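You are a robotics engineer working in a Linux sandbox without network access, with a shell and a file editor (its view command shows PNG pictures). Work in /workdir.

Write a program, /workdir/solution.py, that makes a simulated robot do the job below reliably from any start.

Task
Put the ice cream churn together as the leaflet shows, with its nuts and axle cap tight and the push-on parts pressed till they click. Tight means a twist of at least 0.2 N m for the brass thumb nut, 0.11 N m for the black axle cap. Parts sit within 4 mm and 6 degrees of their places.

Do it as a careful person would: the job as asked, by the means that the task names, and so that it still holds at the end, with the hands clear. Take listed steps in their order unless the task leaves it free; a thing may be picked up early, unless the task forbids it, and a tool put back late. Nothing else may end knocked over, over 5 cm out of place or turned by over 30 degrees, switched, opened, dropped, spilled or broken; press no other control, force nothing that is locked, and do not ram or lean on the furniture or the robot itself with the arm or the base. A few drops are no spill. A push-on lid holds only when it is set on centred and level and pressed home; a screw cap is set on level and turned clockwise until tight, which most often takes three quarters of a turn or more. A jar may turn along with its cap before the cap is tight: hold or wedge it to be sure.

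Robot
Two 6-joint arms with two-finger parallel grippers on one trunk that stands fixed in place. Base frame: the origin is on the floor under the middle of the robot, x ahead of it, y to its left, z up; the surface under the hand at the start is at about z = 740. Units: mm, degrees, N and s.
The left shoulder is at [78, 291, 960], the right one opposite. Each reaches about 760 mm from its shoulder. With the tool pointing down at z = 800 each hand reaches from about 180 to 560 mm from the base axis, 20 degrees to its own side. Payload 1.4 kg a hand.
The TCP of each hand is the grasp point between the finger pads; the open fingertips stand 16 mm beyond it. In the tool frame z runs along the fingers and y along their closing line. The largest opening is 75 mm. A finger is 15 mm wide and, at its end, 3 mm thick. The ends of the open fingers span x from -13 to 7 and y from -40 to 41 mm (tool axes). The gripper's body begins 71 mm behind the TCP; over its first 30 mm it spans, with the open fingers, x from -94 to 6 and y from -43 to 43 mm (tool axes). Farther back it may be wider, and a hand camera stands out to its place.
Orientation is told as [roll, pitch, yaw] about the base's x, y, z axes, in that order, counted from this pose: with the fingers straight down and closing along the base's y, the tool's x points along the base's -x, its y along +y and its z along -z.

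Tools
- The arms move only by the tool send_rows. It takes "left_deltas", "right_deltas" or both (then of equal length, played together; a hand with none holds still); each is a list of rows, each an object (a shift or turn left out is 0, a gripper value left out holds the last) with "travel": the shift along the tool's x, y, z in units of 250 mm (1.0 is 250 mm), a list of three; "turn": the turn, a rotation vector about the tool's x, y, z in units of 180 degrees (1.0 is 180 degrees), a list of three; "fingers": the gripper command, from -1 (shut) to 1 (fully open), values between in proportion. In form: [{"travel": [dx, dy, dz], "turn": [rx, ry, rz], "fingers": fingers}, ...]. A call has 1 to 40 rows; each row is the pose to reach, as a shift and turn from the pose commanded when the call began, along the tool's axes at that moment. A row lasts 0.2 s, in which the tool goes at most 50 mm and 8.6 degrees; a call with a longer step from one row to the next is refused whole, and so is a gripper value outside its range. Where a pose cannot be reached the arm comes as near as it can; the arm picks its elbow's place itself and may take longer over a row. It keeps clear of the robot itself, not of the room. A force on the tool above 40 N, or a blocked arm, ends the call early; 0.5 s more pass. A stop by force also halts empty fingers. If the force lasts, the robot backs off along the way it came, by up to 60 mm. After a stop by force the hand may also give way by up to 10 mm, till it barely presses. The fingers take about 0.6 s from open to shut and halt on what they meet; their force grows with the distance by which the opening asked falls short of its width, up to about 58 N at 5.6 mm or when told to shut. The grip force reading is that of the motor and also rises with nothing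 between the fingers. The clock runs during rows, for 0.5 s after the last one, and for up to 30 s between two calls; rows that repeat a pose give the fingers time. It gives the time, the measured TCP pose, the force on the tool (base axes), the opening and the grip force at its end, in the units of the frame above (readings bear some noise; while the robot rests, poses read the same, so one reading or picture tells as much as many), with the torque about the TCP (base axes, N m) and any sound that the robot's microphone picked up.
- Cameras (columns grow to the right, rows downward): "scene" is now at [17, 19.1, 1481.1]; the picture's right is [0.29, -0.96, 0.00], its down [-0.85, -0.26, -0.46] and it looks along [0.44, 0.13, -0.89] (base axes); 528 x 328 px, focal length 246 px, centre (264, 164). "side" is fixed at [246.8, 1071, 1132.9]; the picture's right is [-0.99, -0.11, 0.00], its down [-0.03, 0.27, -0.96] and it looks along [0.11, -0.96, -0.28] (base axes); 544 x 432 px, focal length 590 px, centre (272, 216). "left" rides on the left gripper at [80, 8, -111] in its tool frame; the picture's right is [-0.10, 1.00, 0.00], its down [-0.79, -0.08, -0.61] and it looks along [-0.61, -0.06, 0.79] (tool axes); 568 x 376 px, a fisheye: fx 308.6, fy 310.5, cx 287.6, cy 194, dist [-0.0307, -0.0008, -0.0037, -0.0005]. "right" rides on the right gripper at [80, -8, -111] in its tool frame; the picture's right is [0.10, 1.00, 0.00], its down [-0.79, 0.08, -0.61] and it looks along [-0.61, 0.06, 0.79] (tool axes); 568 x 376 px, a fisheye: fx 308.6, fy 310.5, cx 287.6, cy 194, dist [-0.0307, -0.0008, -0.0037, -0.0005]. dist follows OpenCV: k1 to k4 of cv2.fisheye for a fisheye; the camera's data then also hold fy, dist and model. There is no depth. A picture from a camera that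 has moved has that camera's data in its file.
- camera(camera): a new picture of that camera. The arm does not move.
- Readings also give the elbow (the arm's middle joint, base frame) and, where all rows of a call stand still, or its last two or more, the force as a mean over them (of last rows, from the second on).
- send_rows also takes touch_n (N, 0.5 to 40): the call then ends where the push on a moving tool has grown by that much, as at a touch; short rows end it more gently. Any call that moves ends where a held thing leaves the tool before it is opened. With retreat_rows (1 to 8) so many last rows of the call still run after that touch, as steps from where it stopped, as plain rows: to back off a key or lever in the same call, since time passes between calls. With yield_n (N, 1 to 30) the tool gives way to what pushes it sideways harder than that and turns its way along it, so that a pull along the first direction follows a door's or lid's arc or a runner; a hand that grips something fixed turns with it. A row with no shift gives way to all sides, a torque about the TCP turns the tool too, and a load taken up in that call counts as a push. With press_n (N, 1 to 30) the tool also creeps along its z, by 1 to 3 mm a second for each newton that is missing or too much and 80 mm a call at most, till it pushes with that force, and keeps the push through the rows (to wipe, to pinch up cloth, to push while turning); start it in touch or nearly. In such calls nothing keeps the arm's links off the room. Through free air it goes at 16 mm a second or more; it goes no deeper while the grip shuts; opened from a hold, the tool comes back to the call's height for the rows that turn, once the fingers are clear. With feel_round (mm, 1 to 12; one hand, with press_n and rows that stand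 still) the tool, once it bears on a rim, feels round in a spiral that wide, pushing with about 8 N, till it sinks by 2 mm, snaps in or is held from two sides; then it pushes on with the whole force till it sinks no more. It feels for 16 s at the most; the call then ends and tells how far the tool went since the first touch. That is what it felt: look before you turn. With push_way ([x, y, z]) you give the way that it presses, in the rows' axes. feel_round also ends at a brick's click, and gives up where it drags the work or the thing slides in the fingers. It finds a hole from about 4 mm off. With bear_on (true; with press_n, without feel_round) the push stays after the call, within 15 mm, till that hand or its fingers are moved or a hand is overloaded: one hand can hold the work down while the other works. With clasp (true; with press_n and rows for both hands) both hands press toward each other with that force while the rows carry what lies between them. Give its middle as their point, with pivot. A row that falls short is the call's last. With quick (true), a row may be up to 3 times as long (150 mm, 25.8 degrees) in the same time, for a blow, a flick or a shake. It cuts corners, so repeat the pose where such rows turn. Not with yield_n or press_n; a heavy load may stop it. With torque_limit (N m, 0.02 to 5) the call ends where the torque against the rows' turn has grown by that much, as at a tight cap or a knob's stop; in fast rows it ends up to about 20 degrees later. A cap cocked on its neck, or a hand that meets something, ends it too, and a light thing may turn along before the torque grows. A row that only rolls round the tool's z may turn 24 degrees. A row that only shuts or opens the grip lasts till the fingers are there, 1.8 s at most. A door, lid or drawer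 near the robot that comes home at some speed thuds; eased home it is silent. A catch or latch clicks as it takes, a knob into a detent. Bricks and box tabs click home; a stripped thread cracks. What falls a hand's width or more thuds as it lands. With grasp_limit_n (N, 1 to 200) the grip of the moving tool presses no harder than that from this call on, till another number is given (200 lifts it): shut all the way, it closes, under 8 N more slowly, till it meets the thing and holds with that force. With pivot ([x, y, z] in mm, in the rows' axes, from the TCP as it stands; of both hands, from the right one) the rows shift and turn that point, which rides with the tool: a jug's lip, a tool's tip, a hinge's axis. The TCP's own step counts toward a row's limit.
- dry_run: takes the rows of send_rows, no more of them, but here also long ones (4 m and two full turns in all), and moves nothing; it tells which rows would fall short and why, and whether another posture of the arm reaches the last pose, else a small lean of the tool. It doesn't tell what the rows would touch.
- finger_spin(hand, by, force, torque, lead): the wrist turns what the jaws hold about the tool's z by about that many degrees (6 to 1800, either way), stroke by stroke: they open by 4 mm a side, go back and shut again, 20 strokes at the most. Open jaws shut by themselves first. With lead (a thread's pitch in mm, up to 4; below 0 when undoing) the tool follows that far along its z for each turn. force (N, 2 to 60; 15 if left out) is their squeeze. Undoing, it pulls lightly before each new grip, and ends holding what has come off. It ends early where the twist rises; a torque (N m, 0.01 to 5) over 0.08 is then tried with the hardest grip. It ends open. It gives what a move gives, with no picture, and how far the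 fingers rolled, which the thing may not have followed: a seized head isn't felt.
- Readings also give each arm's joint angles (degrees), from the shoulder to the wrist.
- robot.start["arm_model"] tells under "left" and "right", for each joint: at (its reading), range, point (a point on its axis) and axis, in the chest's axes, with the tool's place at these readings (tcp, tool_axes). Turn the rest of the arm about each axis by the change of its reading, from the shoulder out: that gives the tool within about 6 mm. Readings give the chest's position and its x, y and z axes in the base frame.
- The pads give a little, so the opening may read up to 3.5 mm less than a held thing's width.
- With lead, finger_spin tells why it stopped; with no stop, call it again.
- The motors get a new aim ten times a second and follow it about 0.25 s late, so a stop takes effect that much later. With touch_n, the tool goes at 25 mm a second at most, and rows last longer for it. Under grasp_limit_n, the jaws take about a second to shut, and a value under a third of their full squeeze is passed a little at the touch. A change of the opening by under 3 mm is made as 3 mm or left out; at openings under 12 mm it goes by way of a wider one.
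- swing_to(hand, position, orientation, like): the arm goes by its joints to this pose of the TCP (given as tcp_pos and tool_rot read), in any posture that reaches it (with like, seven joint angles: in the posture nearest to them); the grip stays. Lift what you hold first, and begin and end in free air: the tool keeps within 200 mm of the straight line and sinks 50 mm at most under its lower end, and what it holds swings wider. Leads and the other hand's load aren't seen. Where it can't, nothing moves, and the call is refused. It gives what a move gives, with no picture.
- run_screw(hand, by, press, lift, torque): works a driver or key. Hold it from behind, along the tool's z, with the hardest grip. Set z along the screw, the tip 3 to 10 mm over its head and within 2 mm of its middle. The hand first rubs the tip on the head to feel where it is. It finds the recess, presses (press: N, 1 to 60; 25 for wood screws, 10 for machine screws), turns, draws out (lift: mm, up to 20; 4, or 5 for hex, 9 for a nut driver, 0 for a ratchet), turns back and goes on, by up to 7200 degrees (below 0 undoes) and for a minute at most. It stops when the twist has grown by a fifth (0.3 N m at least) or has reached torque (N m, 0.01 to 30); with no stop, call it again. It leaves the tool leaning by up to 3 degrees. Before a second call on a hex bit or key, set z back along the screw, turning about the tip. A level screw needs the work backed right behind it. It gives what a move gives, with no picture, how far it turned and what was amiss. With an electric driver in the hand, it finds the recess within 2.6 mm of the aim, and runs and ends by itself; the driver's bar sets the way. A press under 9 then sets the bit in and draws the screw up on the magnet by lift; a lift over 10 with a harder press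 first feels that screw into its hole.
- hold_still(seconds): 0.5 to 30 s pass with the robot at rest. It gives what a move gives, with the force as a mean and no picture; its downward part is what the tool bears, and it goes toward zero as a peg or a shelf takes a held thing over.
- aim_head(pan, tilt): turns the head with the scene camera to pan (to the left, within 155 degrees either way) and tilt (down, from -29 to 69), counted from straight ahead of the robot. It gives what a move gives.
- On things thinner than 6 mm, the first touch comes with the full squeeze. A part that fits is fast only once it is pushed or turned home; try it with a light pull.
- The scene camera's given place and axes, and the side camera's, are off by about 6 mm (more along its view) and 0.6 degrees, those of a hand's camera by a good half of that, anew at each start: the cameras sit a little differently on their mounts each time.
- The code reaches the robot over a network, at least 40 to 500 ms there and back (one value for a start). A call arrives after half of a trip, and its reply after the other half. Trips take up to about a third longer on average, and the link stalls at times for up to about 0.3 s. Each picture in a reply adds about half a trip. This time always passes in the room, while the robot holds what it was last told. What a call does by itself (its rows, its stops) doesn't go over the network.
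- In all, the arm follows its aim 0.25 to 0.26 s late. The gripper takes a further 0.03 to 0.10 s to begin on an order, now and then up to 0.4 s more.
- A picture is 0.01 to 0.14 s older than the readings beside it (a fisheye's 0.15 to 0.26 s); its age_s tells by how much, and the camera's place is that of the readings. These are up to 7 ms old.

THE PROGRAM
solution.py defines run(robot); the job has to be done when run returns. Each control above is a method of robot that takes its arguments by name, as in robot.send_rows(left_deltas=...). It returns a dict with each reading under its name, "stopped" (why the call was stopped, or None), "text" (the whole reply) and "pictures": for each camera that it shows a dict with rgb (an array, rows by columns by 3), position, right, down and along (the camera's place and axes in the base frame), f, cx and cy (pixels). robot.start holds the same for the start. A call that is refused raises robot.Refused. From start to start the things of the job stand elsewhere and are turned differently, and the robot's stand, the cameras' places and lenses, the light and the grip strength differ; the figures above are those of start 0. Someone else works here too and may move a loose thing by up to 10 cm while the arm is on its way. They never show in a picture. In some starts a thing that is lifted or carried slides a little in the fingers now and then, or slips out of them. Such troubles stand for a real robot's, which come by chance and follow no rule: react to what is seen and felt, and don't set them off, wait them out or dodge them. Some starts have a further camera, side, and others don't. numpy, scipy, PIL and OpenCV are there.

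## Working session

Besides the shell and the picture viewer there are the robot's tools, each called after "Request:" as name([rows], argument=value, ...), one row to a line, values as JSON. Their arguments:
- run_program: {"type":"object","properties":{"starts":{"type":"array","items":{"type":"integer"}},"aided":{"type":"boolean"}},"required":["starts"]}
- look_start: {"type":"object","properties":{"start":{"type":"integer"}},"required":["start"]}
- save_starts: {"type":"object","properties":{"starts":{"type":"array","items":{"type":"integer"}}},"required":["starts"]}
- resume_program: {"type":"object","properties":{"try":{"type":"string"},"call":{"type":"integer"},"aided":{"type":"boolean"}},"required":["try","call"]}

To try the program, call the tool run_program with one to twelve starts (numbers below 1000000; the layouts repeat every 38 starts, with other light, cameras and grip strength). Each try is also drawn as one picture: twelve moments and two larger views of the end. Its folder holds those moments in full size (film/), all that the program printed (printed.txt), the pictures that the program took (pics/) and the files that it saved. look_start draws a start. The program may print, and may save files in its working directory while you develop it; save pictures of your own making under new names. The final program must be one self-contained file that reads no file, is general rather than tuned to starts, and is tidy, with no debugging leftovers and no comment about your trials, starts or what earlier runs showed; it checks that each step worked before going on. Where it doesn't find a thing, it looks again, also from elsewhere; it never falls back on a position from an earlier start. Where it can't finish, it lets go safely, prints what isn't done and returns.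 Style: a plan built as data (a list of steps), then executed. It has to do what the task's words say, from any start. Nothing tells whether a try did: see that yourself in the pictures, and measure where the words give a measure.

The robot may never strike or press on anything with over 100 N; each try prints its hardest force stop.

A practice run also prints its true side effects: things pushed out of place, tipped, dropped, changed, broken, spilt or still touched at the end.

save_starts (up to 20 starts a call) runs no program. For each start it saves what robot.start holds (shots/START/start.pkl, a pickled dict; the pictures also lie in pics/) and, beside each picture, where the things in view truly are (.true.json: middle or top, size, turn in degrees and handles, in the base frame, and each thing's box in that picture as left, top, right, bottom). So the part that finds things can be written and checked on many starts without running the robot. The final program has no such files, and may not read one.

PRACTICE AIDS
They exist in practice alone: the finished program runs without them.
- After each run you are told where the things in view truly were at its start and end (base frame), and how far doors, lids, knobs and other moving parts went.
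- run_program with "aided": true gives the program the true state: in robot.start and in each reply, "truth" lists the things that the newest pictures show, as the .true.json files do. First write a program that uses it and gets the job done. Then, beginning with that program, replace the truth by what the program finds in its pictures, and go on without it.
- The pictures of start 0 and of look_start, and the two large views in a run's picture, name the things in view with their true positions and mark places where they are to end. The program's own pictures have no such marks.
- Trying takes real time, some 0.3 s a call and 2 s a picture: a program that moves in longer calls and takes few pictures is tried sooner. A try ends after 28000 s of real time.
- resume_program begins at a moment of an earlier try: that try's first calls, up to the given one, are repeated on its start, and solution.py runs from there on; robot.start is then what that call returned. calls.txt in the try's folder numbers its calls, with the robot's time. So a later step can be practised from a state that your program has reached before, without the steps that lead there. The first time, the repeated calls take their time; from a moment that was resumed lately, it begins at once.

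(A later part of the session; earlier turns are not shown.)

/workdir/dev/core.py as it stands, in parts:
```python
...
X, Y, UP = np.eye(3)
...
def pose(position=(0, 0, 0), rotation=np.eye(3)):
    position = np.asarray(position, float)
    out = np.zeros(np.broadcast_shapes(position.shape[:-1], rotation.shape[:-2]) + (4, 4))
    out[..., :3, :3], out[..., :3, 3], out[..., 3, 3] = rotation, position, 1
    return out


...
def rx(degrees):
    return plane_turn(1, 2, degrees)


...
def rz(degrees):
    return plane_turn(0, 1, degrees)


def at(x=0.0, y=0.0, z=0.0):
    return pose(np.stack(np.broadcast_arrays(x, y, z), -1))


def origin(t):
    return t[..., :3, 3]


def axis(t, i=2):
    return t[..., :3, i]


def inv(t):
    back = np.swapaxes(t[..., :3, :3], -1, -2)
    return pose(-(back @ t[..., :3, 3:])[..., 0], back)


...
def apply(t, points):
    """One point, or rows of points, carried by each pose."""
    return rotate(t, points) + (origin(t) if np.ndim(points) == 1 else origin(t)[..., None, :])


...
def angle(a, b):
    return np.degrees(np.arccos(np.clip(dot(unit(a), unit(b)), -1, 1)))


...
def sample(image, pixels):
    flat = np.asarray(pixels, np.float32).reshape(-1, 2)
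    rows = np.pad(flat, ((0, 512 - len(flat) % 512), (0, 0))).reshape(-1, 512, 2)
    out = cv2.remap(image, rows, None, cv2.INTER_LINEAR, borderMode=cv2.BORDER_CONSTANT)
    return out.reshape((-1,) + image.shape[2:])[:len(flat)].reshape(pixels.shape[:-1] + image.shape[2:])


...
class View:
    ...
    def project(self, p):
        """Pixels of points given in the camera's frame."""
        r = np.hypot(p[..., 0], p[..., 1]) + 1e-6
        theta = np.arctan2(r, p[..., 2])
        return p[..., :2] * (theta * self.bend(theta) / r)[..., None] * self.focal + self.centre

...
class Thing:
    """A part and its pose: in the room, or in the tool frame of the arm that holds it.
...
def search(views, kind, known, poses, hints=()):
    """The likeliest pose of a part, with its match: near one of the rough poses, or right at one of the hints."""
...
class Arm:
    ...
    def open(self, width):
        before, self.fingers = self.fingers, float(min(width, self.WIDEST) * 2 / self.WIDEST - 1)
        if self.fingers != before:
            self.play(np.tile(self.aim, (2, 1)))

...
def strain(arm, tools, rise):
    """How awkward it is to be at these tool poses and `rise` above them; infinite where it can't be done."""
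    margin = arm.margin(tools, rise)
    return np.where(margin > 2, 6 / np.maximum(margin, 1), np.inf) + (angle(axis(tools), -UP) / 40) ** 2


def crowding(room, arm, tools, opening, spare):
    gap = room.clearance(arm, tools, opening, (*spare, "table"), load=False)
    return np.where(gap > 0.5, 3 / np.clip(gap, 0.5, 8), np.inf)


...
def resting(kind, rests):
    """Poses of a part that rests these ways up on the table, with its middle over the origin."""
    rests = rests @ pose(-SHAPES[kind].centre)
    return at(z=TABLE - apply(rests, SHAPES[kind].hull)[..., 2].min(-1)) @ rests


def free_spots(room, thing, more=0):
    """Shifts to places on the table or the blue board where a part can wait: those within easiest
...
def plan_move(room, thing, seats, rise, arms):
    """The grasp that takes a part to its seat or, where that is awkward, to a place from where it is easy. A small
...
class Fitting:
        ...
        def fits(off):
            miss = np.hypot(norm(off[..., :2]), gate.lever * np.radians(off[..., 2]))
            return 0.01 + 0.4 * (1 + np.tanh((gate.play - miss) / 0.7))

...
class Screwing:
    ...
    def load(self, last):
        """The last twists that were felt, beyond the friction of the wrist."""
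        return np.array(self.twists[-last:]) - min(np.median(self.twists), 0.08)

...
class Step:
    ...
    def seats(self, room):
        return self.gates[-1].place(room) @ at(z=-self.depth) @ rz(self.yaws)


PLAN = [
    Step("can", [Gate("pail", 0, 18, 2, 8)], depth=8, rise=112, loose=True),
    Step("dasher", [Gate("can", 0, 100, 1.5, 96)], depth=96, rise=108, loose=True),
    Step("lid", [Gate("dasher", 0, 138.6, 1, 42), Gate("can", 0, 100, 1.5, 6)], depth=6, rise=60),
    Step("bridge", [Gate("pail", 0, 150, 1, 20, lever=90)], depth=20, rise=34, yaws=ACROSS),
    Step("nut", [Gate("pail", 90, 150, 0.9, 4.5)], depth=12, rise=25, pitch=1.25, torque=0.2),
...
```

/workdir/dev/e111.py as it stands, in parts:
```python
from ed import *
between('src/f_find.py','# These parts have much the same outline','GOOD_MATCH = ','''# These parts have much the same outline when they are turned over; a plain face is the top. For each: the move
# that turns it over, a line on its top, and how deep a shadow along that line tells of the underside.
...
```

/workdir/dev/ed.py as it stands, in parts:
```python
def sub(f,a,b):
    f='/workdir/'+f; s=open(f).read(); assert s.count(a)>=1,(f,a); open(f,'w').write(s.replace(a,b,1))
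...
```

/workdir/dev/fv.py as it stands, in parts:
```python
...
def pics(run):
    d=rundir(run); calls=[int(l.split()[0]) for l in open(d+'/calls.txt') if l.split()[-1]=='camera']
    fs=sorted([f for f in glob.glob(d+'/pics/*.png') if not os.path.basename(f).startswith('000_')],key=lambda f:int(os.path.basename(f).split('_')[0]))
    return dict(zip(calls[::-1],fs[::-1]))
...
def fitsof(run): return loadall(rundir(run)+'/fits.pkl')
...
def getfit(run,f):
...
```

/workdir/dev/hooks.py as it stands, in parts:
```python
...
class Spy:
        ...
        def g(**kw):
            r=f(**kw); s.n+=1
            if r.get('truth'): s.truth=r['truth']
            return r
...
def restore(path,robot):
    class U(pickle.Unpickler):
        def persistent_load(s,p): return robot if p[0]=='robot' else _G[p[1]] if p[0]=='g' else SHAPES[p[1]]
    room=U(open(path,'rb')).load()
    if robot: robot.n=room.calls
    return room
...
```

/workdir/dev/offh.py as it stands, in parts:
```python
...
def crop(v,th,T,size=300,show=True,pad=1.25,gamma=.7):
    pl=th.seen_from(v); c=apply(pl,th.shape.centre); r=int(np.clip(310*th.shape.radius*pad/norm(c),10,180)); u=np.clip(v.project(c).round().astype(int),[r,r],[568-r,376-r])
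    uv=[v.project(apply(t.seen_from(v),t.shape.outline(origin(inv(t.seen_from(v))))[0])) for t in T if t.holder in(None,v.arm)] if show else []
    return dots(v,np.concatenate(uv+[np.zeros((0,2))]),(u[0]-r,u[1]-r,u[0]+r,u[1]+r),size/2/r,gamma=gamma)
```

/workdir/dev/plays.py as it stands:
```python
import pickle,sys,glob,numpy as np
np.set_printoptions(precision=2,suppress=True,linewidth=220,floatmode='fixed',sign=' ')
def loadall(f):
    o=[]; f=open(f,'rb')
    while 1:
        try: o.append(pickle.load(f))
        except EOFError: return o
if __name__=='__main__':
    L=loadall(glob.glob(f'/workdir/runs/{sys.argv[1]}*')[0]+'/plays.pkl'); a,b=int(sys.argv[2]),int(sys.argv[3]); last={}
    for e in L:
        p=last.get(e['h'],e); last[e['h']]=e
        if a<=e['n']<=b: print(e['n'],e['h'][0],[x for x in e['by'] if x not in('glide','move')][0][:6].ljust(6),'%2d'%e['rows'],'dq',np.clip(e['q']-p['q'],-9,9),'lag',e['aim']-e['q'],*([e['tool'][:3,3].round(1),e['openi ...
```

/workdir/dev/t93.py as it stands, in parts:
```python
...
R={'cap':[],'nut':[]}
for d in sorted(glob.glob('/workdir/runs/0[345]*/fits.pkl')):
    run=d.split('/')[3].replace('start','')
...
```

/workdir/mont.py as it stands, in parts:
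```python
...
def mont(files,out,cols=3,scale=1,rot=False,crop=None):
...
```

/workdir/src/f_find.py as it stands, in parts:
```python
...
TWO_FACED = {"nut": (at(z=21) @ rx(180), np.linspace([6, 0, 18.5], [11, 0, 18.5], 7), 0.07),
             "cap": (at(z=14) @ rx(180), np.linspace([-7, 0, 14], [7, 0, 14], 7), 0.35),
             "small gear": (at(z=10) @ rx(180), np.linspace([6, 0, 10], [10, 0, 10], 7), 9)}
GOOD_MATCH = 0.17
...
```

View /workdir/v/s292_b.png

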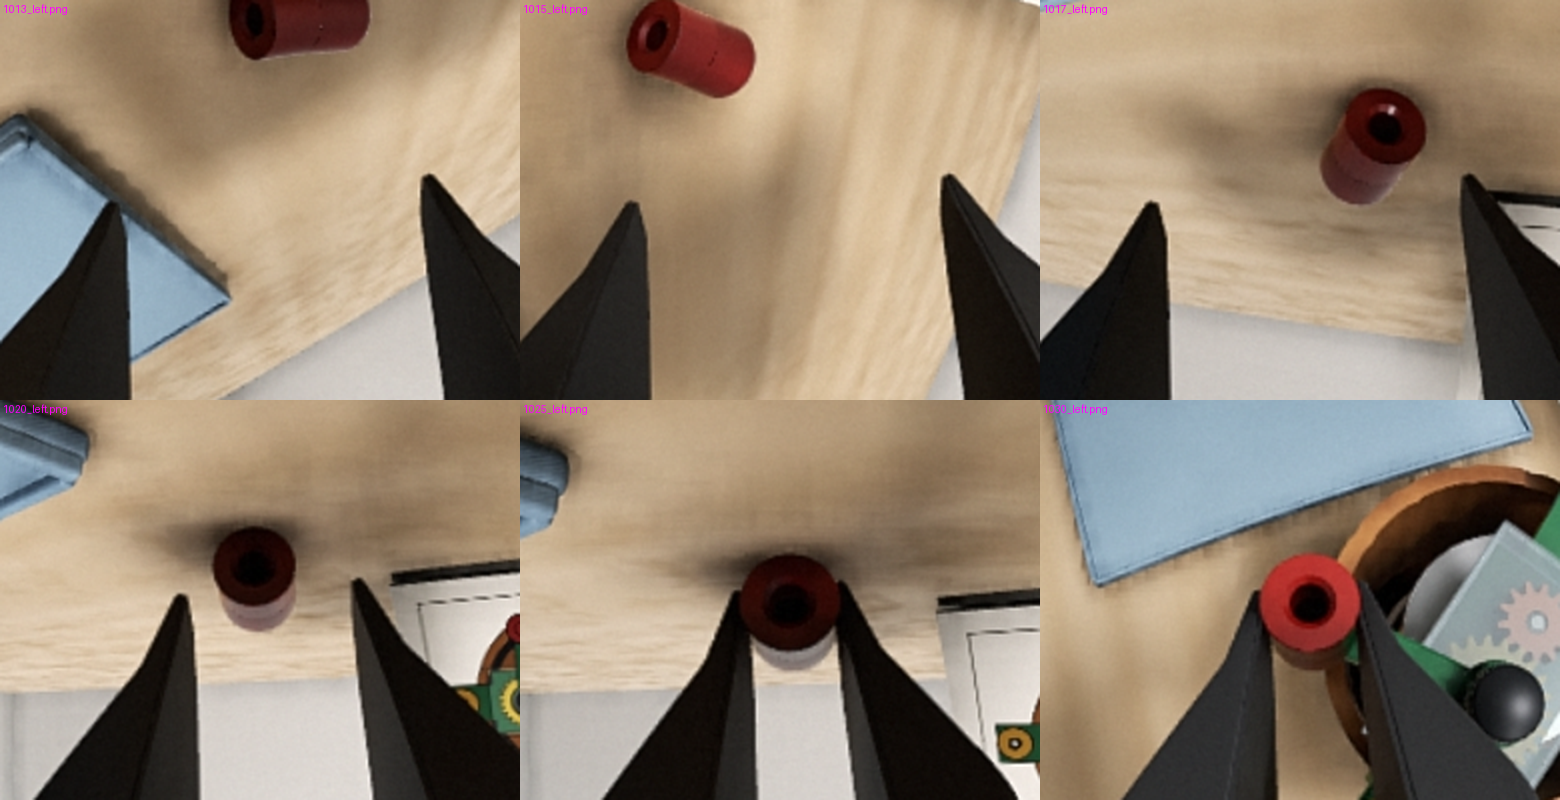

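```bash
cd /workdir && cat dev/fits.py; echo ----; cat dev/off.py; echo ----; cat dev/offh.py; echo ----; grep -l grips.pkl dev/*.py; echo ----; cat dev/t100.py; echo ----; cat dev/t103.py; echo ----; cat dev/t109.py; echo ---; cat dev/ed.py; echo ---; tail -12 runs/056_start264/solution.py; grep -l check_way_up dev/t*.py; ls runs/*/fits.pkl | wc -l
```

```text
from off import *
from plays import loadall
import json
from PIL import Image
def rundir(r): return glob.glob(f'/workdir/runs/{r}*')[0]
def pics(run):
    """camera call number -> picture dict"""
    d=rundir(run); calls=[int(l.split()[0]) for l in open(d+'/calls.txt') if l.split()[-1]=='camera']
    fs=sorted([f for f in glob.glob(d+'/pics/*.png') if not os.path.basename(f).startswith('000_')],key=lambda f:int(os.path.basename(f).split('_')[0]))
    return dict(zip(calls[::-1],fs[::-1]))
def getfit(f,P):
    arms={}; V=[]
    for v in f['views']:
        if v['n'] not in P: continue
        a=arms.setdefault(v['h'],A()); a.name=v['h']; a.side=SIDES[a.name]; a.calibration=Calibration(a.side,*v['cal']); a.q=v['q']; a.swing=v['swing']; a.opening=v['opening']
        p=json.load(open(P[v['n']][:-4]+'.json')); p['rgb']=np.array(Image.open(P[v['n']]).convert('RGB'))
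        w=View(a,p); w.nudge=v['nudge']; w.place(); w.truth=v['truth']; w.n=v['n']; V.append(w)
    T=[]
    for t in f['things']:
        th=Thing(t['kind'],t['pose']); th.holder=t['holder'] and arms.get(t['holder'],A()); th.fit=t['fit']; th.match=t['match']; th.expect(*t['prior']); T.append(th)
    return V,T
def crop(v,th,T,size=300,show=True,pad=1.25,gamma=.7):
    pl=th.seen_from(v); c=apply(pl,th.shape.centre); r=int(np.clip(310*th.shape.radius*pad/norm(c),10,180)); u=np.clip(v.project(c).round().astype(int),[r,r],[568-r,376-r])
    uv=[v.project(apply(t.seen_from(v),t.shape.outline(origin(inv(t.seen_from(v))))[0])) for t in T if t.holder in(None,v.arm)] if show else []
    return dots(v,np.concatenate(uv+[np.zeros((0,2))]),(u[0]-r,u[1]-r,u[0]+r,u[1]+r),size/2/r,gamma=gamma)
if __name__=='__main__':
    P=pics(sys.argv[1]); F=loadall(rundir(sys.argv[1])+'/fits.pkl')
    if len(sys.argv)==2:
        for i,f in enumerate(F): print(i,f['by'],[v['n'] for v in f['views']],[(t['kind'],round(float(t['match']),2)) for t in f['things'] if t['fit']])
    else:
        ims=[]
        for a in sys.argv[2:]:
            i,*r=a.split(':'); V,T=getfit(F[int(i)],P); T=[t for t in T if t.fit]
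            for v in (V if not r or not r[0] else [V[int(r[0])]]): ims+=[crop(v,T[0],T,224,s,float(r[1]) if r[1:] else 1.25) for s in (0,1)]
        mont(ims,'/workdir/v/a.png',6)
----
import os; os.environ["OPENBLAS_NUM_THREADS"]="1"
from core import *
import pickle,glob,time,sys,types
sys.path.insert(0,'/workdir'); from mont import mont
np.set_printoptions(precision=2,suppress=True,linewidth=220)
def campose(pic):
    R=np.array([pic['right'],pic['down'],pic['along']],float).T; u,_,v=np.linalg.svd(R); return pose(pic['position'],u@v)
class A: drift=np.eye(4); held=None; swing=0; opening=75.
def load(run,tags=False):
    L=pickle.load(open(run+'/log.pkl','rb')); arms={}; views=[]; T={}
    for e in L:
        if e['tag'] and not tags: continue
        h=e['h']; p=e['pic']; p['rgb']=cv2.imdecode(p['rgb'],1)
        if h not in arms:
            a=arms[h]=A(); a.name=h; a.side=SIDES[h]; a.calibration=Calibration(SIDES[h],inv(links(SIDES[h],e['q'])[-1])@campose(p)); a.q=np.array([-50.]*6)
        a=arms[h]; a.swing=np.sign(e['q'][0]-a.q[0]); a.q=e['q']; views.append(View(a,p)); views[-1].e=e
        for t in e['truth']:
            if not any(n==t['name'] and norm(np.subtract(c,t['centre']))<5 for n,c in T): T[(t['name'],tuple(t['centre']))]=t
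    return list(arms.values()),views,list(T.values())
RUNS=sorted(glob.glob('/workdir/runs/01[12]_*'))
def load8(run):
    from tools_truth import truth
    import os
    cal=pickle.load(open('/workdir/dev/cal008.pkl','rb')); L=pickle.load(open(f'/workdir/runs/{run}/log.pkl','rb')); arms=[]; V=[]
    for h in SIDES:
        a=A(); a.name=h; a.side=SIDES[h]; a.calibration=cal[run,h]; a.q=np.zeros(6); arms.append(a)
        for e in L:
            if e['kind']=='cam' and e['c']==h:
                s=e['state']; r=s[h+'_tool_rot']; q=joints_for(a.side,pose(s[h+'_tcp_pos'])@rz(r[2])@ry(r[1])@rx(r[0])@ry(180))
                a.swing=np.sign(q[0]-a.q[0]); a.q=q; a.opening=s[h+'_gripper_width']; V.append(View(a,e['pic']))
    d=os.getcwd(); os.chdir('/workdir'); T=truth(int(run.split('start')[1])); os.chdir(d)
    return arms,V,T
RUNS8=('008_start5','008_start2','008_start24')
NAMES={'wooden churn pail':'pail','cream can':'can','white dasher':'dasher','can lid':'lid','green gear bridge':'bridge','brass thumb nut':'nut','large yellow gear':'large gear','small orange gear':'small gear','clear gear cover':'cover','green crank':'crank','red crank grip':'grip','black axle cap':'cap'}
def loadc(run,name='calA'):
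    arms,V,T=load(run)
    for a,(m,e) in zip(arms,pickle.load(open(run+f'/{name}.pkl','rb'))): a.calibration=Calibration(a.side,m,e)
    for v in V: v.place()
    return arms,V,T
def savec(run,arms,name): pickle.dump([(a.calibration.given_mount,a.calibration.errors) for a in arms],open(run+f'/{name}.pkl','wb'))
def par(f,L):
    import multiprocessing as mp
    with mp.Pool(2) as p: return p.map(f,L,1)
cv2.setNumThreads(0)
def dots(v,uv,box=None,k=2.5,col=(255,0,255),gamma=1,im=None):
    l,t,r,b=box or (0,0,568,376)
    if im is None: im=cv2.resize((255*(v.rgb[t:b,l:r]/255)**gamma).astype(np.uint8),None,fx=k,fy=k,interpolation=cv2.INTER_CUBIC)
    for p in (uv-[l,t]+.5)*k-.5: cv2.circle(im,tuple((p*16).round().astype(int)),10,col,-1,cv2.LINE_AA,4)
    return im
SIZES={'pail':75,'can':50,'dasher':69.5,'lid':11,'bridge':25,'nut':7.5,'large gear':14,'small gear':5,'cover':9.5,'crank':12.5,'grip':19,'cap':8}
def err(th,T):
    c=apply(th.pose,np.array([28.5*(th.kind=='crank'),0,SIZES[th.kind]])); L=[t for t in T if NAMES.get(t['name'])==th.kind]
    if not L: return np.zeros(5)*np.nan
    t=min(L,key=lambda t:norm(c-t['centre']))
    return np.r_[c-t['centre'],angle(axis(th.pose),UP)-t['tilt'],wrap(heading(axis(th.pose,0))-t['yaw']+90*(th.kind=='crank'),PERIODS[th.kind])*(PERIODS[th.kind]>30)]
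----
import os; os.environ["OPENBLAS_NUM_THREADS"]="1"
import sys; sys.path.insert(0,'/workdir'); sys.path.insert(0,'/workdir/dev')
from build import text
OFFLINE=1
exec(text()); exec(open('/workdir/dev/hooks.py').read())
from mont import mont
import glob
def dots(v,uv,box=None,k=2.5,col=(255,0,255),gamma=1,im=None):
    l,t,r,b=box or (0,0,568,376)
    if im is None: im=cv2.resize((255*(v.rgb[t:b,l:r]/255)**gamma).astype(np.uint8),None,fx=k,fy=k,interpolation=cv2.INTER_CUBIC)
    for p in (uv-[l,t]+.5)*k-.5: cv2.circle(im,tuple((p*16).round().astype(int)),10,col,-1,cv2.LINE_AA,4)
    return im
def crop(v,th,T,size=300,show=True,pad=1.25,gamma=.7):
    pl=th.seen_from(v); c=apply(pl,th.shape.centre); r=int(np.clip(310*th.shape.radius*pad/norm(c),10,180)); u=np.clip(v.project(c).round().astype(int),[r,r],[568-r,376-r])
    uv=[v.project(apply(t.seen_from(v),t.shape.outline(origin(inv(t.seen_from(v))))[0])) for t in T if t.holder in(None,v.arm)] if show else []
    return dots(v,np.concatenate(uv+[np.zeros((0,2))]),(u[0]-r,u[1]-r,u[0]+r,u[1]+r),size/2/r,gamma=gamma)
----
dev/t100.py
dev/t101.py
----
from fv import *
import re,pickle
D=[]
for f in sorted(glob.glob('/workdir/runs/0[345]*/log.txt')):
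    run=f.split('/')[3].replace('start','')
    if int(run[:3])<36 or int(run[:3]) in (46,47): continue
    L=open(f).read().split('\n')
    for i,l in enumerate(L):
        if '== fit grip' not in l: continue
        n0=int(l.split()[0]); n1=next(int(x.split()[0]) for x in L[i:] if 'release' in x or 'trouble' in x or 'END' in x or 'snap' in x)
        F=[f for f in fitsof(run) if n0-3<=f['views'][0]['n']<=n1]
        ns=sorted({f['views'][0]['n'] for f in F if f['by']=='fit_in_hand'})[:5]
        seq=[]
        for n in ns:
            h=[f for f in F if f['views'][0]['n']==n and f['by']=='fit_in_hand']
            k=[f for f in F if f['views'][0]['n']==n][-1]
            seq.append((n,h[0],k['views'][0]))
        if seq and seq[0][0]<n0 and seq[0][2]['truth'] and seq[0][0] in pics(run): D.append((run,seq))
    fitsof.cache_clear()
pickle.dump(D,open('grips.pkl','wb')); print(len(D))
ims=[]
for run,seq in D[::2]:
    if len(seq)>1:
        V,T=getfit(run,seq[1][1]); ims.append(overlay(V[0],[],1.4,(228,115,348,245)))
mont(ims,'/workdir/v/a.png',8)
----
from t101 import *
import t101
def shape(r=5,mid=(8,36),zb=30):
    s=Shape(2).tube(11,0,15,bore=4.5,rims=(SHARP,NONE)).tube((11,12),15,zb,rims=(NONE,SOFT))
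    return s.tube((12,mid[0]),zb,mid[1],rims=(NONE,SOFT)).tube((mid[0],r),mid[1],38,rims=(NONE,NONE)).finish().ring(r,38)
V={'old':SHAPES['grip']}
for a in [(5,(8,36),30),(5,(9,35.5),30),(4.7,(9,35.5),30),(5.3,(9,35.5),30),(5,(10,34),30),(5,(10,34),28),(5,(9,35),29),(5,(10,35),28),(5,(10.5,33),26),(5,(8.5,34.5),31),(5,(8.5,34),30)]: V[str(a)]=shape(*a)
if __name__=='__main__':
    VAR.clear(); VAR.update(V)
    with Pool(2) as p: report(p.map(job,D))
----
from fv import *
np.set_printoptions(precision=1,suppress=True,linewidth=200)
for run in sys.argv[1:]:
    L=open(rundir(run)+'/log.txt').read().split('\n')
    for i,l in enumerate(L):
        if 'did not get' in l:
            n=int(l.split()[0]); print(L[i-2][:150]); print(L[i-1][:150])
            for e in loadall(rundir(run)+'/plays.pkl'):
                if n-8<=e['n']<=n: print(' ',e['n'],e['by'][2],apply(e['tool'],PAD),'q',e['q'].round(),e['aim']-e['q'],e['force'])
---
def sub(f,a,b):
    f='/workdir/'+f; s=open(f).read(); assert s.count(a)>=1,(f,a); open(f,'w').write(s.replace(a,b,1))
def between(f,a,b,new):
    f='/workdir/'+f; s=open(f).read(); i=s.index(a); j=s.index(b,i+1) if b else len(s); open(f,'w').write(s[:i]+new+s[j:])
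---
            for t in room.things: t.__dict__.setdefault('home',t.pose)
            if 'FIX' in _G: FIX(room,robot)
            return room
        _G['survey']=lambda room:None; room=Room_(robot); keep=Room
        class Fake:
            def __new__(c,robot): _G['Room']=keep; return room
        _G['Room']=Fake; del PLAN[:len(room.churn)-1]
    try: _run(robot)
    except BaseException: log(traceback.format_exc()); print(traceback.format_exc()[-60:])
    log('END cpu %.0f'%time.process_time())
RESUME=None
RESUME='/workdir/runs/055_start264/s981.pkl'
dev/t74.py
142
```

```bash
cd /workdir && cat dev/fv.py; echo ----; cat dev/t74.py; echo; grep -n "grip" runs/055_start260/log.txt | cut -c1-170 | head -30; tail -3 runs/056_start264/calls.txt; stat -c '%n %y' runs/056_start264/solution.py runs/056_start264/log.txt runs/056_start264/s*.pkl; head -3 runs/056_start264/log.txt; ls runs | sed 's/_.*//' | uniq -c | tail -25
```

```text
"""python3 dev/fv.py RUN call [call...] : whole-picture overlays of the last fit that used that view"""
from offh import *
from plays import loadall
import json
from PIL import Image
class A: drift=np.eye(4)
def rundir(r): return glob.glob(f'/workdir/runs/{r}*')[0] if '_' not in r else f'/workdir/runs/{r.replace("_","_start")}'
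@cache
def pics(run):
    d=rundir(run); calls=[int(l.split()[0]) for l in open(d+'/calls.txt') if l.split()[-1]=='camera']
    fs=sorted([f for f in glob.glob(d+'/pics/*.png') if not os.path.basename(f).startswith('000_')],key=lambda f:int(os.path.basename(f).split('_')[0]))
    return dict(zip(calls[::-1],fs[::-1]))
@cache
def fitsof(run): return loadall(rundir(run)+'/fits.pkl')
def picture(run,n):
    f=pics(run)[n]; p=json.load(open(f[:-4]+'.json')); p['rgb']=np.array(Image.open(f).convert('RGB')); return p
def getfit(run,f):
    arms={}; V=[]
    for v in f['views']:
        if v['n'] not in pics(run): continue
        a=arms.setdefault(v['h'],A()); a.name=v['h']; a.side=SIDES[a.name]; a.calibration=Calibration(a.side,*v['cal']); a.q=v['q']; a.swing=v['swing']; a.opening=v['opening']
        w=View(a,picture(run,v['n'])); w.place(v['nudge']); w.truth=v['truth']; w.n=v['n']; V.append(w)
    T=[]
    for t in f['things']:
        th=Thing(t['kind'],t['pose']); th.holder=t['holder'] and arms.get(t['holder'],A()); th.fit=t['fit']; th.match=t['match']; th.farther=t.get('farther',0); th.expect(*t['prior']); T.append(th)
    return V,T
def lastfit(run,n,by=None): return [f for f in fitsof(run) if f['views'][-1]['n']==n and by in (None,f['by'])][-1]
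def overlay(v,T,k=1.4,box=None,gamma=.75):
    uv=[v.project(apply(t.seen_from(v),t.shape.outline(origin(inv(t.seen_from(v))))[0])) for t in T if t.holder in(None,v.arm)]
    return dots(v,np.concatenate(uv+[np.zeros((0,2))]),box,k,gamma=gamma)
if __name__=='__main__':
    ims=[]
    for a in sys.argv[1:]:
        if '_' in a: run=a; continue
        V,T=getfit(run,lastfit(run,int(a))); v=V[-1]
        T2=[t for t in T if t.fit or t.holder]
        print(a,[(t.kind,round(t.match,2),t.visible(v,T).shape[1]) for t in T2])
        ims.append(overlay(v,T2))
    mont(ims,'/workdir/v/a.png',2)
----
from fv import *
import collections
C=pickle.load(open('/tmp/cases.pkl','rb'))
for kind in 'cap','nut':
    R=collections.Counter()
    for run,f,t in C[kind]:
        V,T=getfit(run,f); n=[x for x in T if x.fit][0]; O=[x for x in T if x is not n]
        find_again(Chart(V,n.middle-60,n.middle+60),n,O); p=n.pose; check_way_up(V,n)
        R[round(t/45),round(angle(axis(n.pose),UP)/45),p is n.pose]+=1
    print(kind,sorted(R.items()))

8:  57    89    search grip 0.35 [645. -35. 747.] 80
22:  57    89    grip (645.4 -36.3 748.8 y28 t80.2 m0.55) T(644 -36 751 y35 t89)
277: 910  1691 == 11 grip cpu 68
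279: 917  1731    search grip 0.27 [642. -37. 753.] 89
280: 917  1731    search grip 0.05 [639. -43. 760.] 18
281: 917  1731    search grip 0.27 [642. -37. 753.] 89
282: 917  1731  inspect grip (642.4 -37.5 753.2 y32 t89.5 m0.40) T(644 -36 751 y35 t89)
284: 924  1752  hold grip (642.2 -37.4 753.0 y32 t89.4 m0.42) T(644 -37 751 y35 t89) lock 0.39 off [ 0.88  1.14 -0.17] 37.8
289: 931  1766  release grip (317.1 -100.4 770.9 y132 t87.9 m0.38) T(319 -99 769 y136 t88)
292: 943  1793    search grip 0.38 [ 319. -101.  760.] 90
293: 943  1793  inspect grip (319.1 -100.8 759.5 y135 t89.6 m0.54) T(320 -100 760 y136 t88)
295: 951  1810  hold grip (319.0 -100.6 760.0 y135 t88.5 m0.54) T(320 -101 759 y134 t88) lock 0.41 off [ 1.59 -0.05 -1.15] 22.3
297: 953  1812 == fit grip cpu 99
298: 957  1824  approach grip (406.1 109.5 950.8 y-3 t0.9 m0.41) T(406 109 950 y0 t0) drift [ 0.  -0.8  0.6 -0.   0.   0. ] q [ 7. 24. 97. 60. 50. 92.]
310: 984  1865  release grip (402.1 101.6 927.6 y-3 t2.0 m0.37) T(402 100 927 y-3 t2)
311: 994  1879  churn 0.39 pail (332.1 99.2 814.8 y62 t0.1 m0.57) T(333 99 815 y-118 t0) grip (401.0 100.8 927.7 y-3 t0.3 m0.48) T(401 100 927 y-3 t2)
313:1001  1897  hold grip (401.0 100.8 927.7 y-3 t0.3 m0.42) T(401 100 927 y-3 t2) lock 0.42 off [-0.92  0.22  0.15] 22.3
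317:1015  1916  churn 0.39 pail (332.8 99.4 815.1 y62 t0.2 m0.51) T(333 99 815 y-118 t0) grip (402.4 102.5 927.7 y-0 t0.2 m0.52) T(402 102 927 y-3 t2)
1095 2267.3 s camera
1096 2273.9 s send_rows
1097 2275.3 s send_rows
runs/056_start264/solution.py 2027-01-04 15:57:03.932455175 +0000
runs/056_start264/log.txt 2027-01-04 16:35:00.842861411 +0000
runs/056_start264/s1021.pkl 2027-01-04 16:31:29.807380964 +0000
runs/056_start264/s981.pkl 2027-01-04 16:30:09.833217133 +0000
 981     0 == 0 grip cpu 1
 981     0  plan right cost 7.2 hold (0, 0, 20) tilt 50 direct
 989  2038    search grip 0.26 [ 689. -172.  753.] 89
     12 035
     12 036
     12 037
     12 038
     12 039
      2 040
      1 041
      1 042
      1 043
      1 044
     12 045
      6 046
      6 047
     12 048
      1 049
      1 050
      1 051
     12 052
     12 053
     12 054
     12 055
      1 056
     12 057
     12 058
      1 059
```

```bash
cd /workdir/dev && cat > t110.py <<'E'
from fv import *
from multiprocessing import Pool
def job(d):
    run=d.split('/')[3].replace('start','')
    try:
        if not os.path.exists(os.path.dirname(d)+'/calls.txt') or not os.path.isdir(os.path.dirname(d)+'/pics'): return []
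        F=[f for f in fitsof(run) if f['by']=='inspect' and any(t['fit'] and t['kind']=='grip' for t in f['things']) and all(v['n'] in pics(run) for v in f['views'])]
    except Exception as e: print(run,e); return []
    fitsof.cache_clear()
    return [(run,f) for f in F]
if __name__=='__main__':
    with Pool(2) as p: D=sum(p.map(job,[d for d in sorted(glob.glob('/workdir/runs/0[345]*/fits.pkl')) if int(d.split('/')[3][:3])>=35]),[])
    pickle.dump(D,open('gripins.pkl','wb')); print(len(D))
E
time python3 t110.py
cat > t111.py <<'E'
from fv import *
from multiprocessing import Pool
D=pickle.load(open('/workdir/dev/gripins.pkl','rb'))
def shadows(V,face,line):
    out=[]
    for view in V:
        lines=apply(inv(view.camera)@face@rz(range(0,360,15)),line)
        light=np.log(sample(view.smooth,view.project(lines)).sum(-1)+20.0)
        out.append(((light[:,[0,-1]].min(1)-light.min(1)).mean(),angle(axis(face),origin(view.camera)-apply(face,19*UP))))
    return out
def job(a):
    run,f=a; V,T=getfit(run,f); g=[x for x in T if x.fit][0]; O=[x for x in T if x is not g]
    p0=g.pose
    right=search(V,'grip',O,p0[None],[p0]); w=p0@at(z=36)@rx(180); wrong=search(V,'grip',O,w[None],[w])
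    return right.pose,right.match,wrong.pose,wrong.match
if __name__=='__main__':
    with Pool(2) as p: R=p.map(job,D)
    pickle.dump(R,open('gripins2.pkl','wb'))
    r=np.array([(x[3]/x[1],x[1],*origin(inv(x[0])@x[2]),angle(axis(x[0]),axis(x[2]))) for x in R])
    for i in np.argsort(-r[:,0])[:15]: print(D[i][0],r[i])
    print(np.percentile(r,[0,5,50,95,100],axis=0))
E
time python3 t111.py
```

```text
193
055_265 [  0.94   0.24  -0.47   0.32  31.94 177.29]
036_22 [   0.93    0.23    0.92    1.11   32.87  173.93]
035_4 [  0.89   0.27  -0.21   0.26  32.44 178.23]
035_13 [  0.88   0.27  -0.04   0.35  32.10 178.12]
037_84 [   0.88    0.26    0.37    1.70   32.58  175.67]
052_232 [   0.86    0.25    0.16    0.25   33.97  179.06]
037_82 [   0.84    0.23    0.72    0.46   31.81  176.29]
046_131 [  0.83   0.33  -0.29  -0.49  32.19 177.66]
055_271 [   0.82    0.29    1.62    3.21   34.91  176.62]
046_128 [   0.82    0.20    0.95    2.03   33.31  168.52]
040_207 [   0.81    0.25    0.09    0.68   30.15  171.80]
037_71 [  0.80   0.30  -0.21   0.09  32.15 177.42]
037_84 [   0.79    0.26    0.32    0.89   32.55  176.67]
040_207 [  0.78   0.30  -0.41   0.31  32.17 178.42]
045_122 [   0.78    0.28    1.77    0.75   32.23  175.18]
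[[  0.40   0.20  -4.42  -7.13  30.15 161.35]
 [  0.46   0.24  -1.04  -4.31  31.76 164.54]
 [  0.61   0.33   0.12   0.92  33.03 175.29]
 [  0.81   0.42   1.57   3.66  36.30 178.50]
 [  0.94   0.43   3.67   6.92  42.93 179.67]]
real	0m4.905s
user	0m6.332s
sys	0m0.682s

real	0m45.919s
user	1m13.291s
sys	0m2.261s
```

```bash
cd /workdir/dev && cat > t112.py <<'E'
from t111 import *
R=pickle.load(open('gripins2.pkl','rb'))
C=[]
for (run,f),r in zip(D,R):
    V,T=getfit(run,f); C.append((run,V,r[0],r[2]))
def votes(V,p,over,line,deep,lim=70):
    return sum(sg*(s-deep)*max(lim-a,0) for sg,face in ((1,p),(-1,p@over)) for s,a in shadows(V,face,line))
if __name__=='__main__':
  for z,rr in (33,7),(33,8),(33,9),(32.5,8),(34,8):
    over,line=at(z=z)@rx(180),np.linspace([-rr,0,z],[rr,0,z],7)
    S={k:[] for k in ('right top','right foot','wrong top(=foot)','wrong foot(=top)')}
    for run,V,a,b in C:
        for k,face in zip(S,(a,a@over,b,b@over)): S[k]+=shadows(V,face,line)
    print(z,rr)
    for k,s in S.items():
        s=np.array(s); print('  %-18s'%k,*[np.percentile(s[(s[:,1]>lo)&(s[:,1]<=hi),0],[0,5,50,95,100]) for lo,hi in ((0,45),(45,60),(60,70),(70,80))])
    for deep in .1,.15,.2,.3:
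        v=np.array([(votes(V,a,over,line,deep),votes(V,b,over,line,deep)) for run,V,a,b in C])
        print('   deep',deep,'false flips',(v[:,0]>0).sum(),'missed',(v[:,1]<=0).sum(),np.sort(v[:,0])[-4:],np.sort(v[:,1])[:6])
E
time python3 t112.py
```

```text
33 7
  right top          [ 0.00  0.00  0.02  0.16  0.82] [ 0.00  0.00  0.00  0.03  0.10] [ 0.00  0.00  0.00  0.02  0.78] [ 0.00  0.00  0.00  0.04  0.10]
  right foot         [ 0.70  0.80  1.16  1.49  1.62] [ 0.23  0.48  0.95  1.42  1.52] [ 0.13  0.18  0.73  1.18  1.30] [ 0.07  0.16  0.46  0.90  0.94]
  wrong top(=foot)   [ 0.06  0.33  0.90  1.22  1.27] [ 0.00  0.02  0.81  1.35  1.52] [ 0.06  0.07  0.50  0.89  0.91] [ 0.00  0.00  0.07  0.43  0.47]
  wrong foot(=top)   [ 0.00  0.00  0.01  0.13  1.59] [ 0.00  0.00  0.00  0.28  0.64] [ 0.00  0.00  0.00  0.22  0.31] [ 0.00  0.00  0.00  0.17  0.23]
   deep 0.1 false flips 6 missed 32 [  1.83   1.89   2.85  26.48] [-54.16  -6.19  -5.66  -4.27  -3.84  -3.68]
   deep 0.15 false flips 2 missed 27 [-0.19 -0.09  0.62 24.62] [-51.97  -3.48  -3.48  -2.96  -2.87  -2.79]
   deep 0.2 false flips 2 missed 24 [-0.39 -0.16  0.04 22.75] [-49.78  -4.42  -3.70  -3.62  -2.34  -1.90]
   deep 0.3 false flips 2 missed 11 [-0.14 -0.12  0.32 19.02] [-45.39  -7.53  -5.62  -5.19  -4.09  -3.83]
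33 8
  right top          [ 0.00  0.00  0.04  0.24  1.21] [ 0.00  0.00  0.00  0.09  0.15] [ 0.00  0.00  0.00  0.04  0.80] [ 0.00  0.00  0.00  0.03  0.21]
  right foot         [ 0.66  0.77  1.14  1.47  1.62] [ 0.26  0.53  0.94  1.40  1.48] [ 0.24  0.27  0.78  1.21  1.29] [ 0.06  0.19  0.55  0.94  1.03]
  wrong top(=foot)   [ 0.14  0.33  1.00  1.32  1.36] [ 0.02  0.06  0.81  1.33  1.46] [ 0.07  0.13  0.50  1.03  1.14] [ 0.00  0.00  0.05  0.51  0.58]
  wrong foot(=top)   [ 0.00  0.00  0.01  0.17  1.56] [ 0.00  0.00  0.00  0.32  0.63] [ 0.00  0.00  0.00  0.27  0.39] [ 0.00  0.00  0.01  0.22  0.25]
   deep 0.1 false flips 23 missed 33 [  5.13   5.95   6.32  37.65] [-53.07  -8.15  -5.77  -5.30  -4.41  -4.07]
   deep 0.15 false flips 5 missed 29 [  1.70   1.92   3.24  35.78] [-50.87  -5.43  -4.40  -3.43  -3.13  -2.69]
   deep 0.2 false flips 2 missed 21 [-0.21 -0.14  1.58 33.92] [-48.68  -3.51  -3.39  -2.72  -2.45  -2.43]
   deep 0.3 false flips 2 missed 14 [-0.52 -0.16  0.14 30.19] [-44.29  -4.88  -4.84  -4.21  -3.83  -3.76]
33 9
  right top          [ 0.00  0.01  0.11  0.32  1.33] [ 0.00  0.00  0.06  0.18  0.27] [ 0.00  0.00  0.03  0.10  0.77] [ 0.00  0.00  0.01  0.09  0.26]
  right foot         [ 0.64  0.75  1.13  1.46  1.61] [ 0.38  0.65  0.97  1.38  1.46] [ 0.34  0.40  0.83  1.27  1.31] [ 0.05  0.16  0.57  0.89  1.06]
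  wrong top(=foot)   [ 0.24  0.43  1.07  1.38  1.49] [ 0.01  0.12  0.80  1.24  1.41] [ 0.06  0.27  0.58  1.09  1.19] [ 0.00  0.00  0.05  0.61  0.66]
  wrong foot(=top)   [ 0.00  0.00  0.02  0.26  1.53] [ 0.00  0.00  0.00  0.37  0.67] [ 0.00  0.00  0.01  0.32  0.49] [ 0.00  0.00  0.03  0.24  0.31]
   deep 0.1 false flips 76 missed 42 [  9.76  10.20  12.48  40.79] [-52.61 -10.67  -9.39  -7.86  -7.81  -7.42]
   deep 0.15 false flips 33 missed 31 [  5.38   6.33   6.77  38.92] [-50.41  -6.96  -6.68  -4.77  -4.47  -4.35]
   deep 0.2 false flips 11 missed 27 [  2.01   3.34   3.72  37.06] [-48.22  -6.07  -3.96  -3.66  -2.94  -2.93]
   deep 0.3 false flips 2 missed 16 [-0.22 -0.13  0.40 33.33] [-43.83  -4.29  -3.83  -3.78  -3.51  -2.03]
32.5 8
  right top          [ 0.00  0.00  0.03  0.18  1.37] [ 0.00  0.00  0.00  0.04  0.11] [ 0.00  0.00  0.00  0.02  0.85] [ 0.00  0.00  0.00  0.02  0.19]
  right foot         [ 0.66  0.77  1.14  1.47  1.62] [ 0.26  0.53  0.94  1.40  1.48] [ 0.25  0.32  0.78  1.22  1.29] [ 0.06  0.19  0.52  0.93  1.03]
  wrong top(=foot)   [ 0.08  0.33  1.03  1.41  1.43] [ 0.02  0.02  0.86  1.41  1.55] [ 0.01  0.18  0.66  1.09  1.20] [ 0.00  0.00  0.02  0.65  0.78]
  wrong foot(=top)   [ 0.00  0.00  0.01  0.17  1.56] [ 0.00  0.00  0.00  0.32  0.63] [ 0.00  0.00  0.00  0.28  0.39] [ 0.00  0.00  0.01  0.22  0.25]
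   deep 0.1 false flips 13 missed 35 [  2.83   3.60   5.68  42.59] [-52.85  -8.11  -5.73  -5.26  -4.38  -4.05]
   deep 0.15 false flips 4 missed 29 [  0.55   1.28   1.36  40.73] [-50.67  -5.41  -4.38  -3.41  -3.12  -2.67]
   deep 0.2 false flips 1 missed 21 [-0.37 -0.14 -0.13 38.86] [-48.48  -3.81  -3.57  -3.49  -3.39  -2.71]
   deep 0.3 false flips 2 missed 13 [-0.56 -0.11  0.13 35.13] [-44.12  -6.92  -5.57  -4.89  -4.03  -3.73]
34 8
  right top          [ 0.00  0.00  0.11  0.31  0.66] [ 0.00  0.00  0.07  0.18  0.30] [ 0.00  0.00  0.03  0.11  0.41] [ 0.00  0.00  0.01  0.10  0.26]
  right foot         [ 0.66  0.76  1.08  1.45  1.62] [ 0.26  0.53  0.94  1.40  1.48] [ 0.24  0.27  0.77  1.21  1.29] [ 0.06  0.18  0.52  0.95  1.03]
  wrong top(=foot)   [ 0.30  0.41  0.98  1.22  1.24] [ 0.04  0.10  0.75  1.23  1.37] [ 0.11  0.13  0.52  0.72  0.79] [ 0.00  0.00  0.25  0.46  0.47]
  wrong foot(=top)   [ 0.00  0.00  0.01  0.17  1.56] [ 0.00  0.00  0.00  0.32  0.63] [ 0.00  0.00  0.00  0.27  0.39] [ 0.00  0.00  0.01  0.23  0.25]
   deep 0.1 false flips 64 missed 33 [  8.27  10.11  11.49  18.56] [-53.51  -8.22  -5.83  -5.36  -4.46  -4.12]
   deep 0.15 false flips 30 missed 27 [  4.82   4.84   5.34  16.69] [-51.29  -5.48  -4.45  -3.47  -3.17  -2.74]
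   deep 0.2 false flips 10 missed 19 [  1.41   1.90   3.17  14.83] [-49.07  -3.55  -2.74  -2.48  -2.21  -2.15]
   deep 0.3 false flips 2 missed 15 [-0.26 -0.15  0.16 11.10] [-44.64  -3.93  -3.49  -3.39  -1.79  -1.75]
real	0m17.588s
user	0m15.358s
sys	0m0.932s
```

```bash
cd /workdir/dev && python3 - <<'E'
from ed import *
sub('src/f_find.py','''             "small gear": (at(z=10)''','''             "grip": (at(z=32.5) @ rx(180), np.linspace([-8, 0, 32.5], [8, 0, 32.5], 7), 0.2),
             "small gear": (at(z=10)''')
E
cat > t113.py <<'E'
from t112 import *
over,line,deep=TWO_FACED['grip']
v=np.array([(votes(V,a,over,line,deep),votes(V,b,over,line,deep)) for run,V,a,b in C])
ims=[]
for i in [*np.argsort(-v[:,0])[:2],*np.argsort(v[:,1])[1:5]]:
    run,V,a,b=C[i]; print(run,V[0].n,v[i],R[i][1],R[i][3]); g=Thing('grip',a)
    ims+=[crop(w,g,[g],200,s) for w in V for s in (0,1)]
mont(ims,'/workdir/v/a.png',6)
r=np.array([x[3]/x[1] for x in R]); print([(round(r[i],2),round(v[i,0],1),round(v[i,1],1)) for i in np.argsort(-r)[:20]])
E
python3 t113.py
cat > t114.py <<'E'
from offh import *
from multiprocessing import Pool
def gr(g): return 'none' if not g.arm else '%s %.1f %s r%d t%.0f'%(g.arm.name[0],g.cost,g.hold.point[2],g.hold.roll,angle(axis(g.tool),-UP))
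def job(d):
    n=[l.split()[0] for l in open(d+'/log.txt') if '== 11 grip' in l]
    if not n: return ''
    room=restore(f'{d}/s{n[0]}.pkl',None); g=[t for t in room.things if t.kind=='grip'][0]; step=PLAN[-1]; seats=step.seats(room); out=d[-12:]
    for spot in free_spots(room,g):
        g.misses=1; g.pose=pose(spot)@resting('grip',rx(180)); out+='\n   %s'%spot; t=time.time()
        for k in range(6):
            G=plan_move(room,g,seats,step.rise,room.arms); out+=' | '+gr(G)
            if not G.arm or G.ends is seats: break
            e=G.ends[np.argmin(strain(G.arm,G.ends@G.tool,15)+crowding(room,G.arm,G.ends@G.tool,G.hold.width+8,[g]))]; g.pose=e; out+=' -> %.0f'%angle(axis(e),UP)
        out+=' (%.0f s)'%(time.time()-t)
    return out
with Pool(2) as p:
    for o in p.imap(job,sorted(glob.glob('/workdir/runs/055_*'))[:8]): print(o)
E
time python3 t114.py
```

```text
055_271 986 [ 38.86 -48.48] 0.28855442129133174 0.23691434671965228
037_64 1023 [-0.13  1.90] 0.31435464917227773 0.18321991529139886
046_128 1848 [-13.39  -3.81] 0.38845160014561897 0.16871725165364415
046_127 1464 [-2.41 -3.57] 0.3294156082084933 0.16378826723747747
045_123 996 [-8.67 -3.49] 0.35888192667978835 0.21611285138307293
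035_27 1000 [-4.11 -3.39] 0.30518238748391485 0.1846954541199138
[(0.94, -14.9, 16.6), (0.93, -9.9, 3.8), (0.89, -16.3, 19.6), (0.88, -29.0, 30.4), (0.88, -8.5, 10.6), (0.86, -16.1, 14.1), (0.84, -7.2, 8.0), (0.83, -11.0, 12.7), (0.82, 38.9, -48.5), (0.82, -12.1, 16.8), (0.81, -14.4, 18.9), (0.8, -13.4, 13.6), (0.79, -10.3, 11.2), (0.78, -23.3, 24.5), (0.78, -6.0, 7.9), (0.76, -7.5, 11.4), (0.75, -11.0, 17.9), (0.75, -17.6, 21.6), (0.75, -2.7, 17.9), (0.75, -18.2, 26.9)]
055_start260
   [ 435. -440.    0.] | r 16.7 8 r0 t140 -> 90 | l 5.8 20 r0 t40 (30 s)
   [ 315. -110.    8.] | r 11.8 8 r0 t135 -> 90 | l 5.8 20 r0 t40 (27 s)
   [300. 625.   0.] | l 10.8 8 r0 t140 -> 90 | l 2.0 20 r0 t85 -> 90 | l 6.6 20 r0 t50 (36 s)
055_start261
   [ 435. -440.    0.] | r 14.6 8 r0 t140 -> 90 | l 6.0 20 r0 t40 (31 s)
   [ 345. -140.    8.] | r 11.6 8 r0 t135 -> 90 | l 6.8 20 r0 t55 (34 s)
   [315. 610.   0.] | l 10.8 8 r0 t140 -> 90 | r 7.5 20 r0 t65 (32 s)
055_start262
   [ 450. -215.    8.] | r 10.0 20 r0 t140 -> 90 | r 1.6 20 r0 t85 -> 90 | r 6.3 20 r0 t45 (34 s)
   [195.  -5.   0.] | none (27 s)
   [330. 595.   0.] | l 10.7 8 r0 t140 -> 90 | r 2.1 20 r0 t100 -> 90 | r 6.5 20 r0 t50 (32 s)
055_start263
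   [ 450. -365.    8.] | r 9.4 8 r0 t135 -> 90 | r 7.4 20 r0 t60 (25 s)
   [300. 190.   0.] | none (44 s)
   [330. 595.   0.] | none (36 s)
055_start264
   [ 435. -440.    0.] | r 10.0 8 r0 t140 -> 90 | r 1.6 20 r0 t90 -> 90 | l 5.7 20 r0 t40 (48 s)
   [ 375. -155.    8.] | r 10.3 8 r0 t135 -> 90 | l 10.5 20 r0 t40 -> 0 | l 1.8 20 r0 t15 (47 s)
   [465. 310.   0.] | l 10.5 8 r0 t140 -> 90 | r 6.8 20 r0 t60 (35 s)
055_start265
   [ 435. -440.    0.] | r 12.7 8 r0 t140 -> 90 | l 7.2 20 r0 t50 (32 s)
   [390. -95.   8.] | r 10.4 8 r0 t135 -> 90 | l 7.4 20 r0 t55 (37 s)
   [330. 595.   0.] | l 10.6 8 r0 t140 -> 90 | r 6.4 20 r0 t50 (33 s)
055_start266
   [ 435. -440.    0.] | r 10.9 8 r0 t140 -> 90 | r 1.8 20 r0 t90 -> 90 | r 5.7 20 r0 t45 (36 s)
   [ 315. -110.    8.] | r 11.8 8 r0 t135 -> 90 | l 5.8 20 r0 t40 (29 s)
   [270. 640.   0.] | l 10.0 8 r0 t140 -> 90 | l 1.9 20 r0 t80 -> 90 | l 6.1 20 r0 t50 (35 s)
055_start267
   [ 450. -215.    8.] | r 9.8 8 r0 t135 -> 90 | l 6.9 20 r0 t40 (31 s)
   [ 300. -140.    0.] | r 11.0 8 r0 t140 -> 90 | l 5.8 20 r0 t40 (32 s)
   [330. 595.   0.] | l 10.2 8 r0 t140 -> 90 | r 6.0 20 r0 t45 (24 s)
real	6m43.141s
user	11m59.591s
sys	0m34.864s
```

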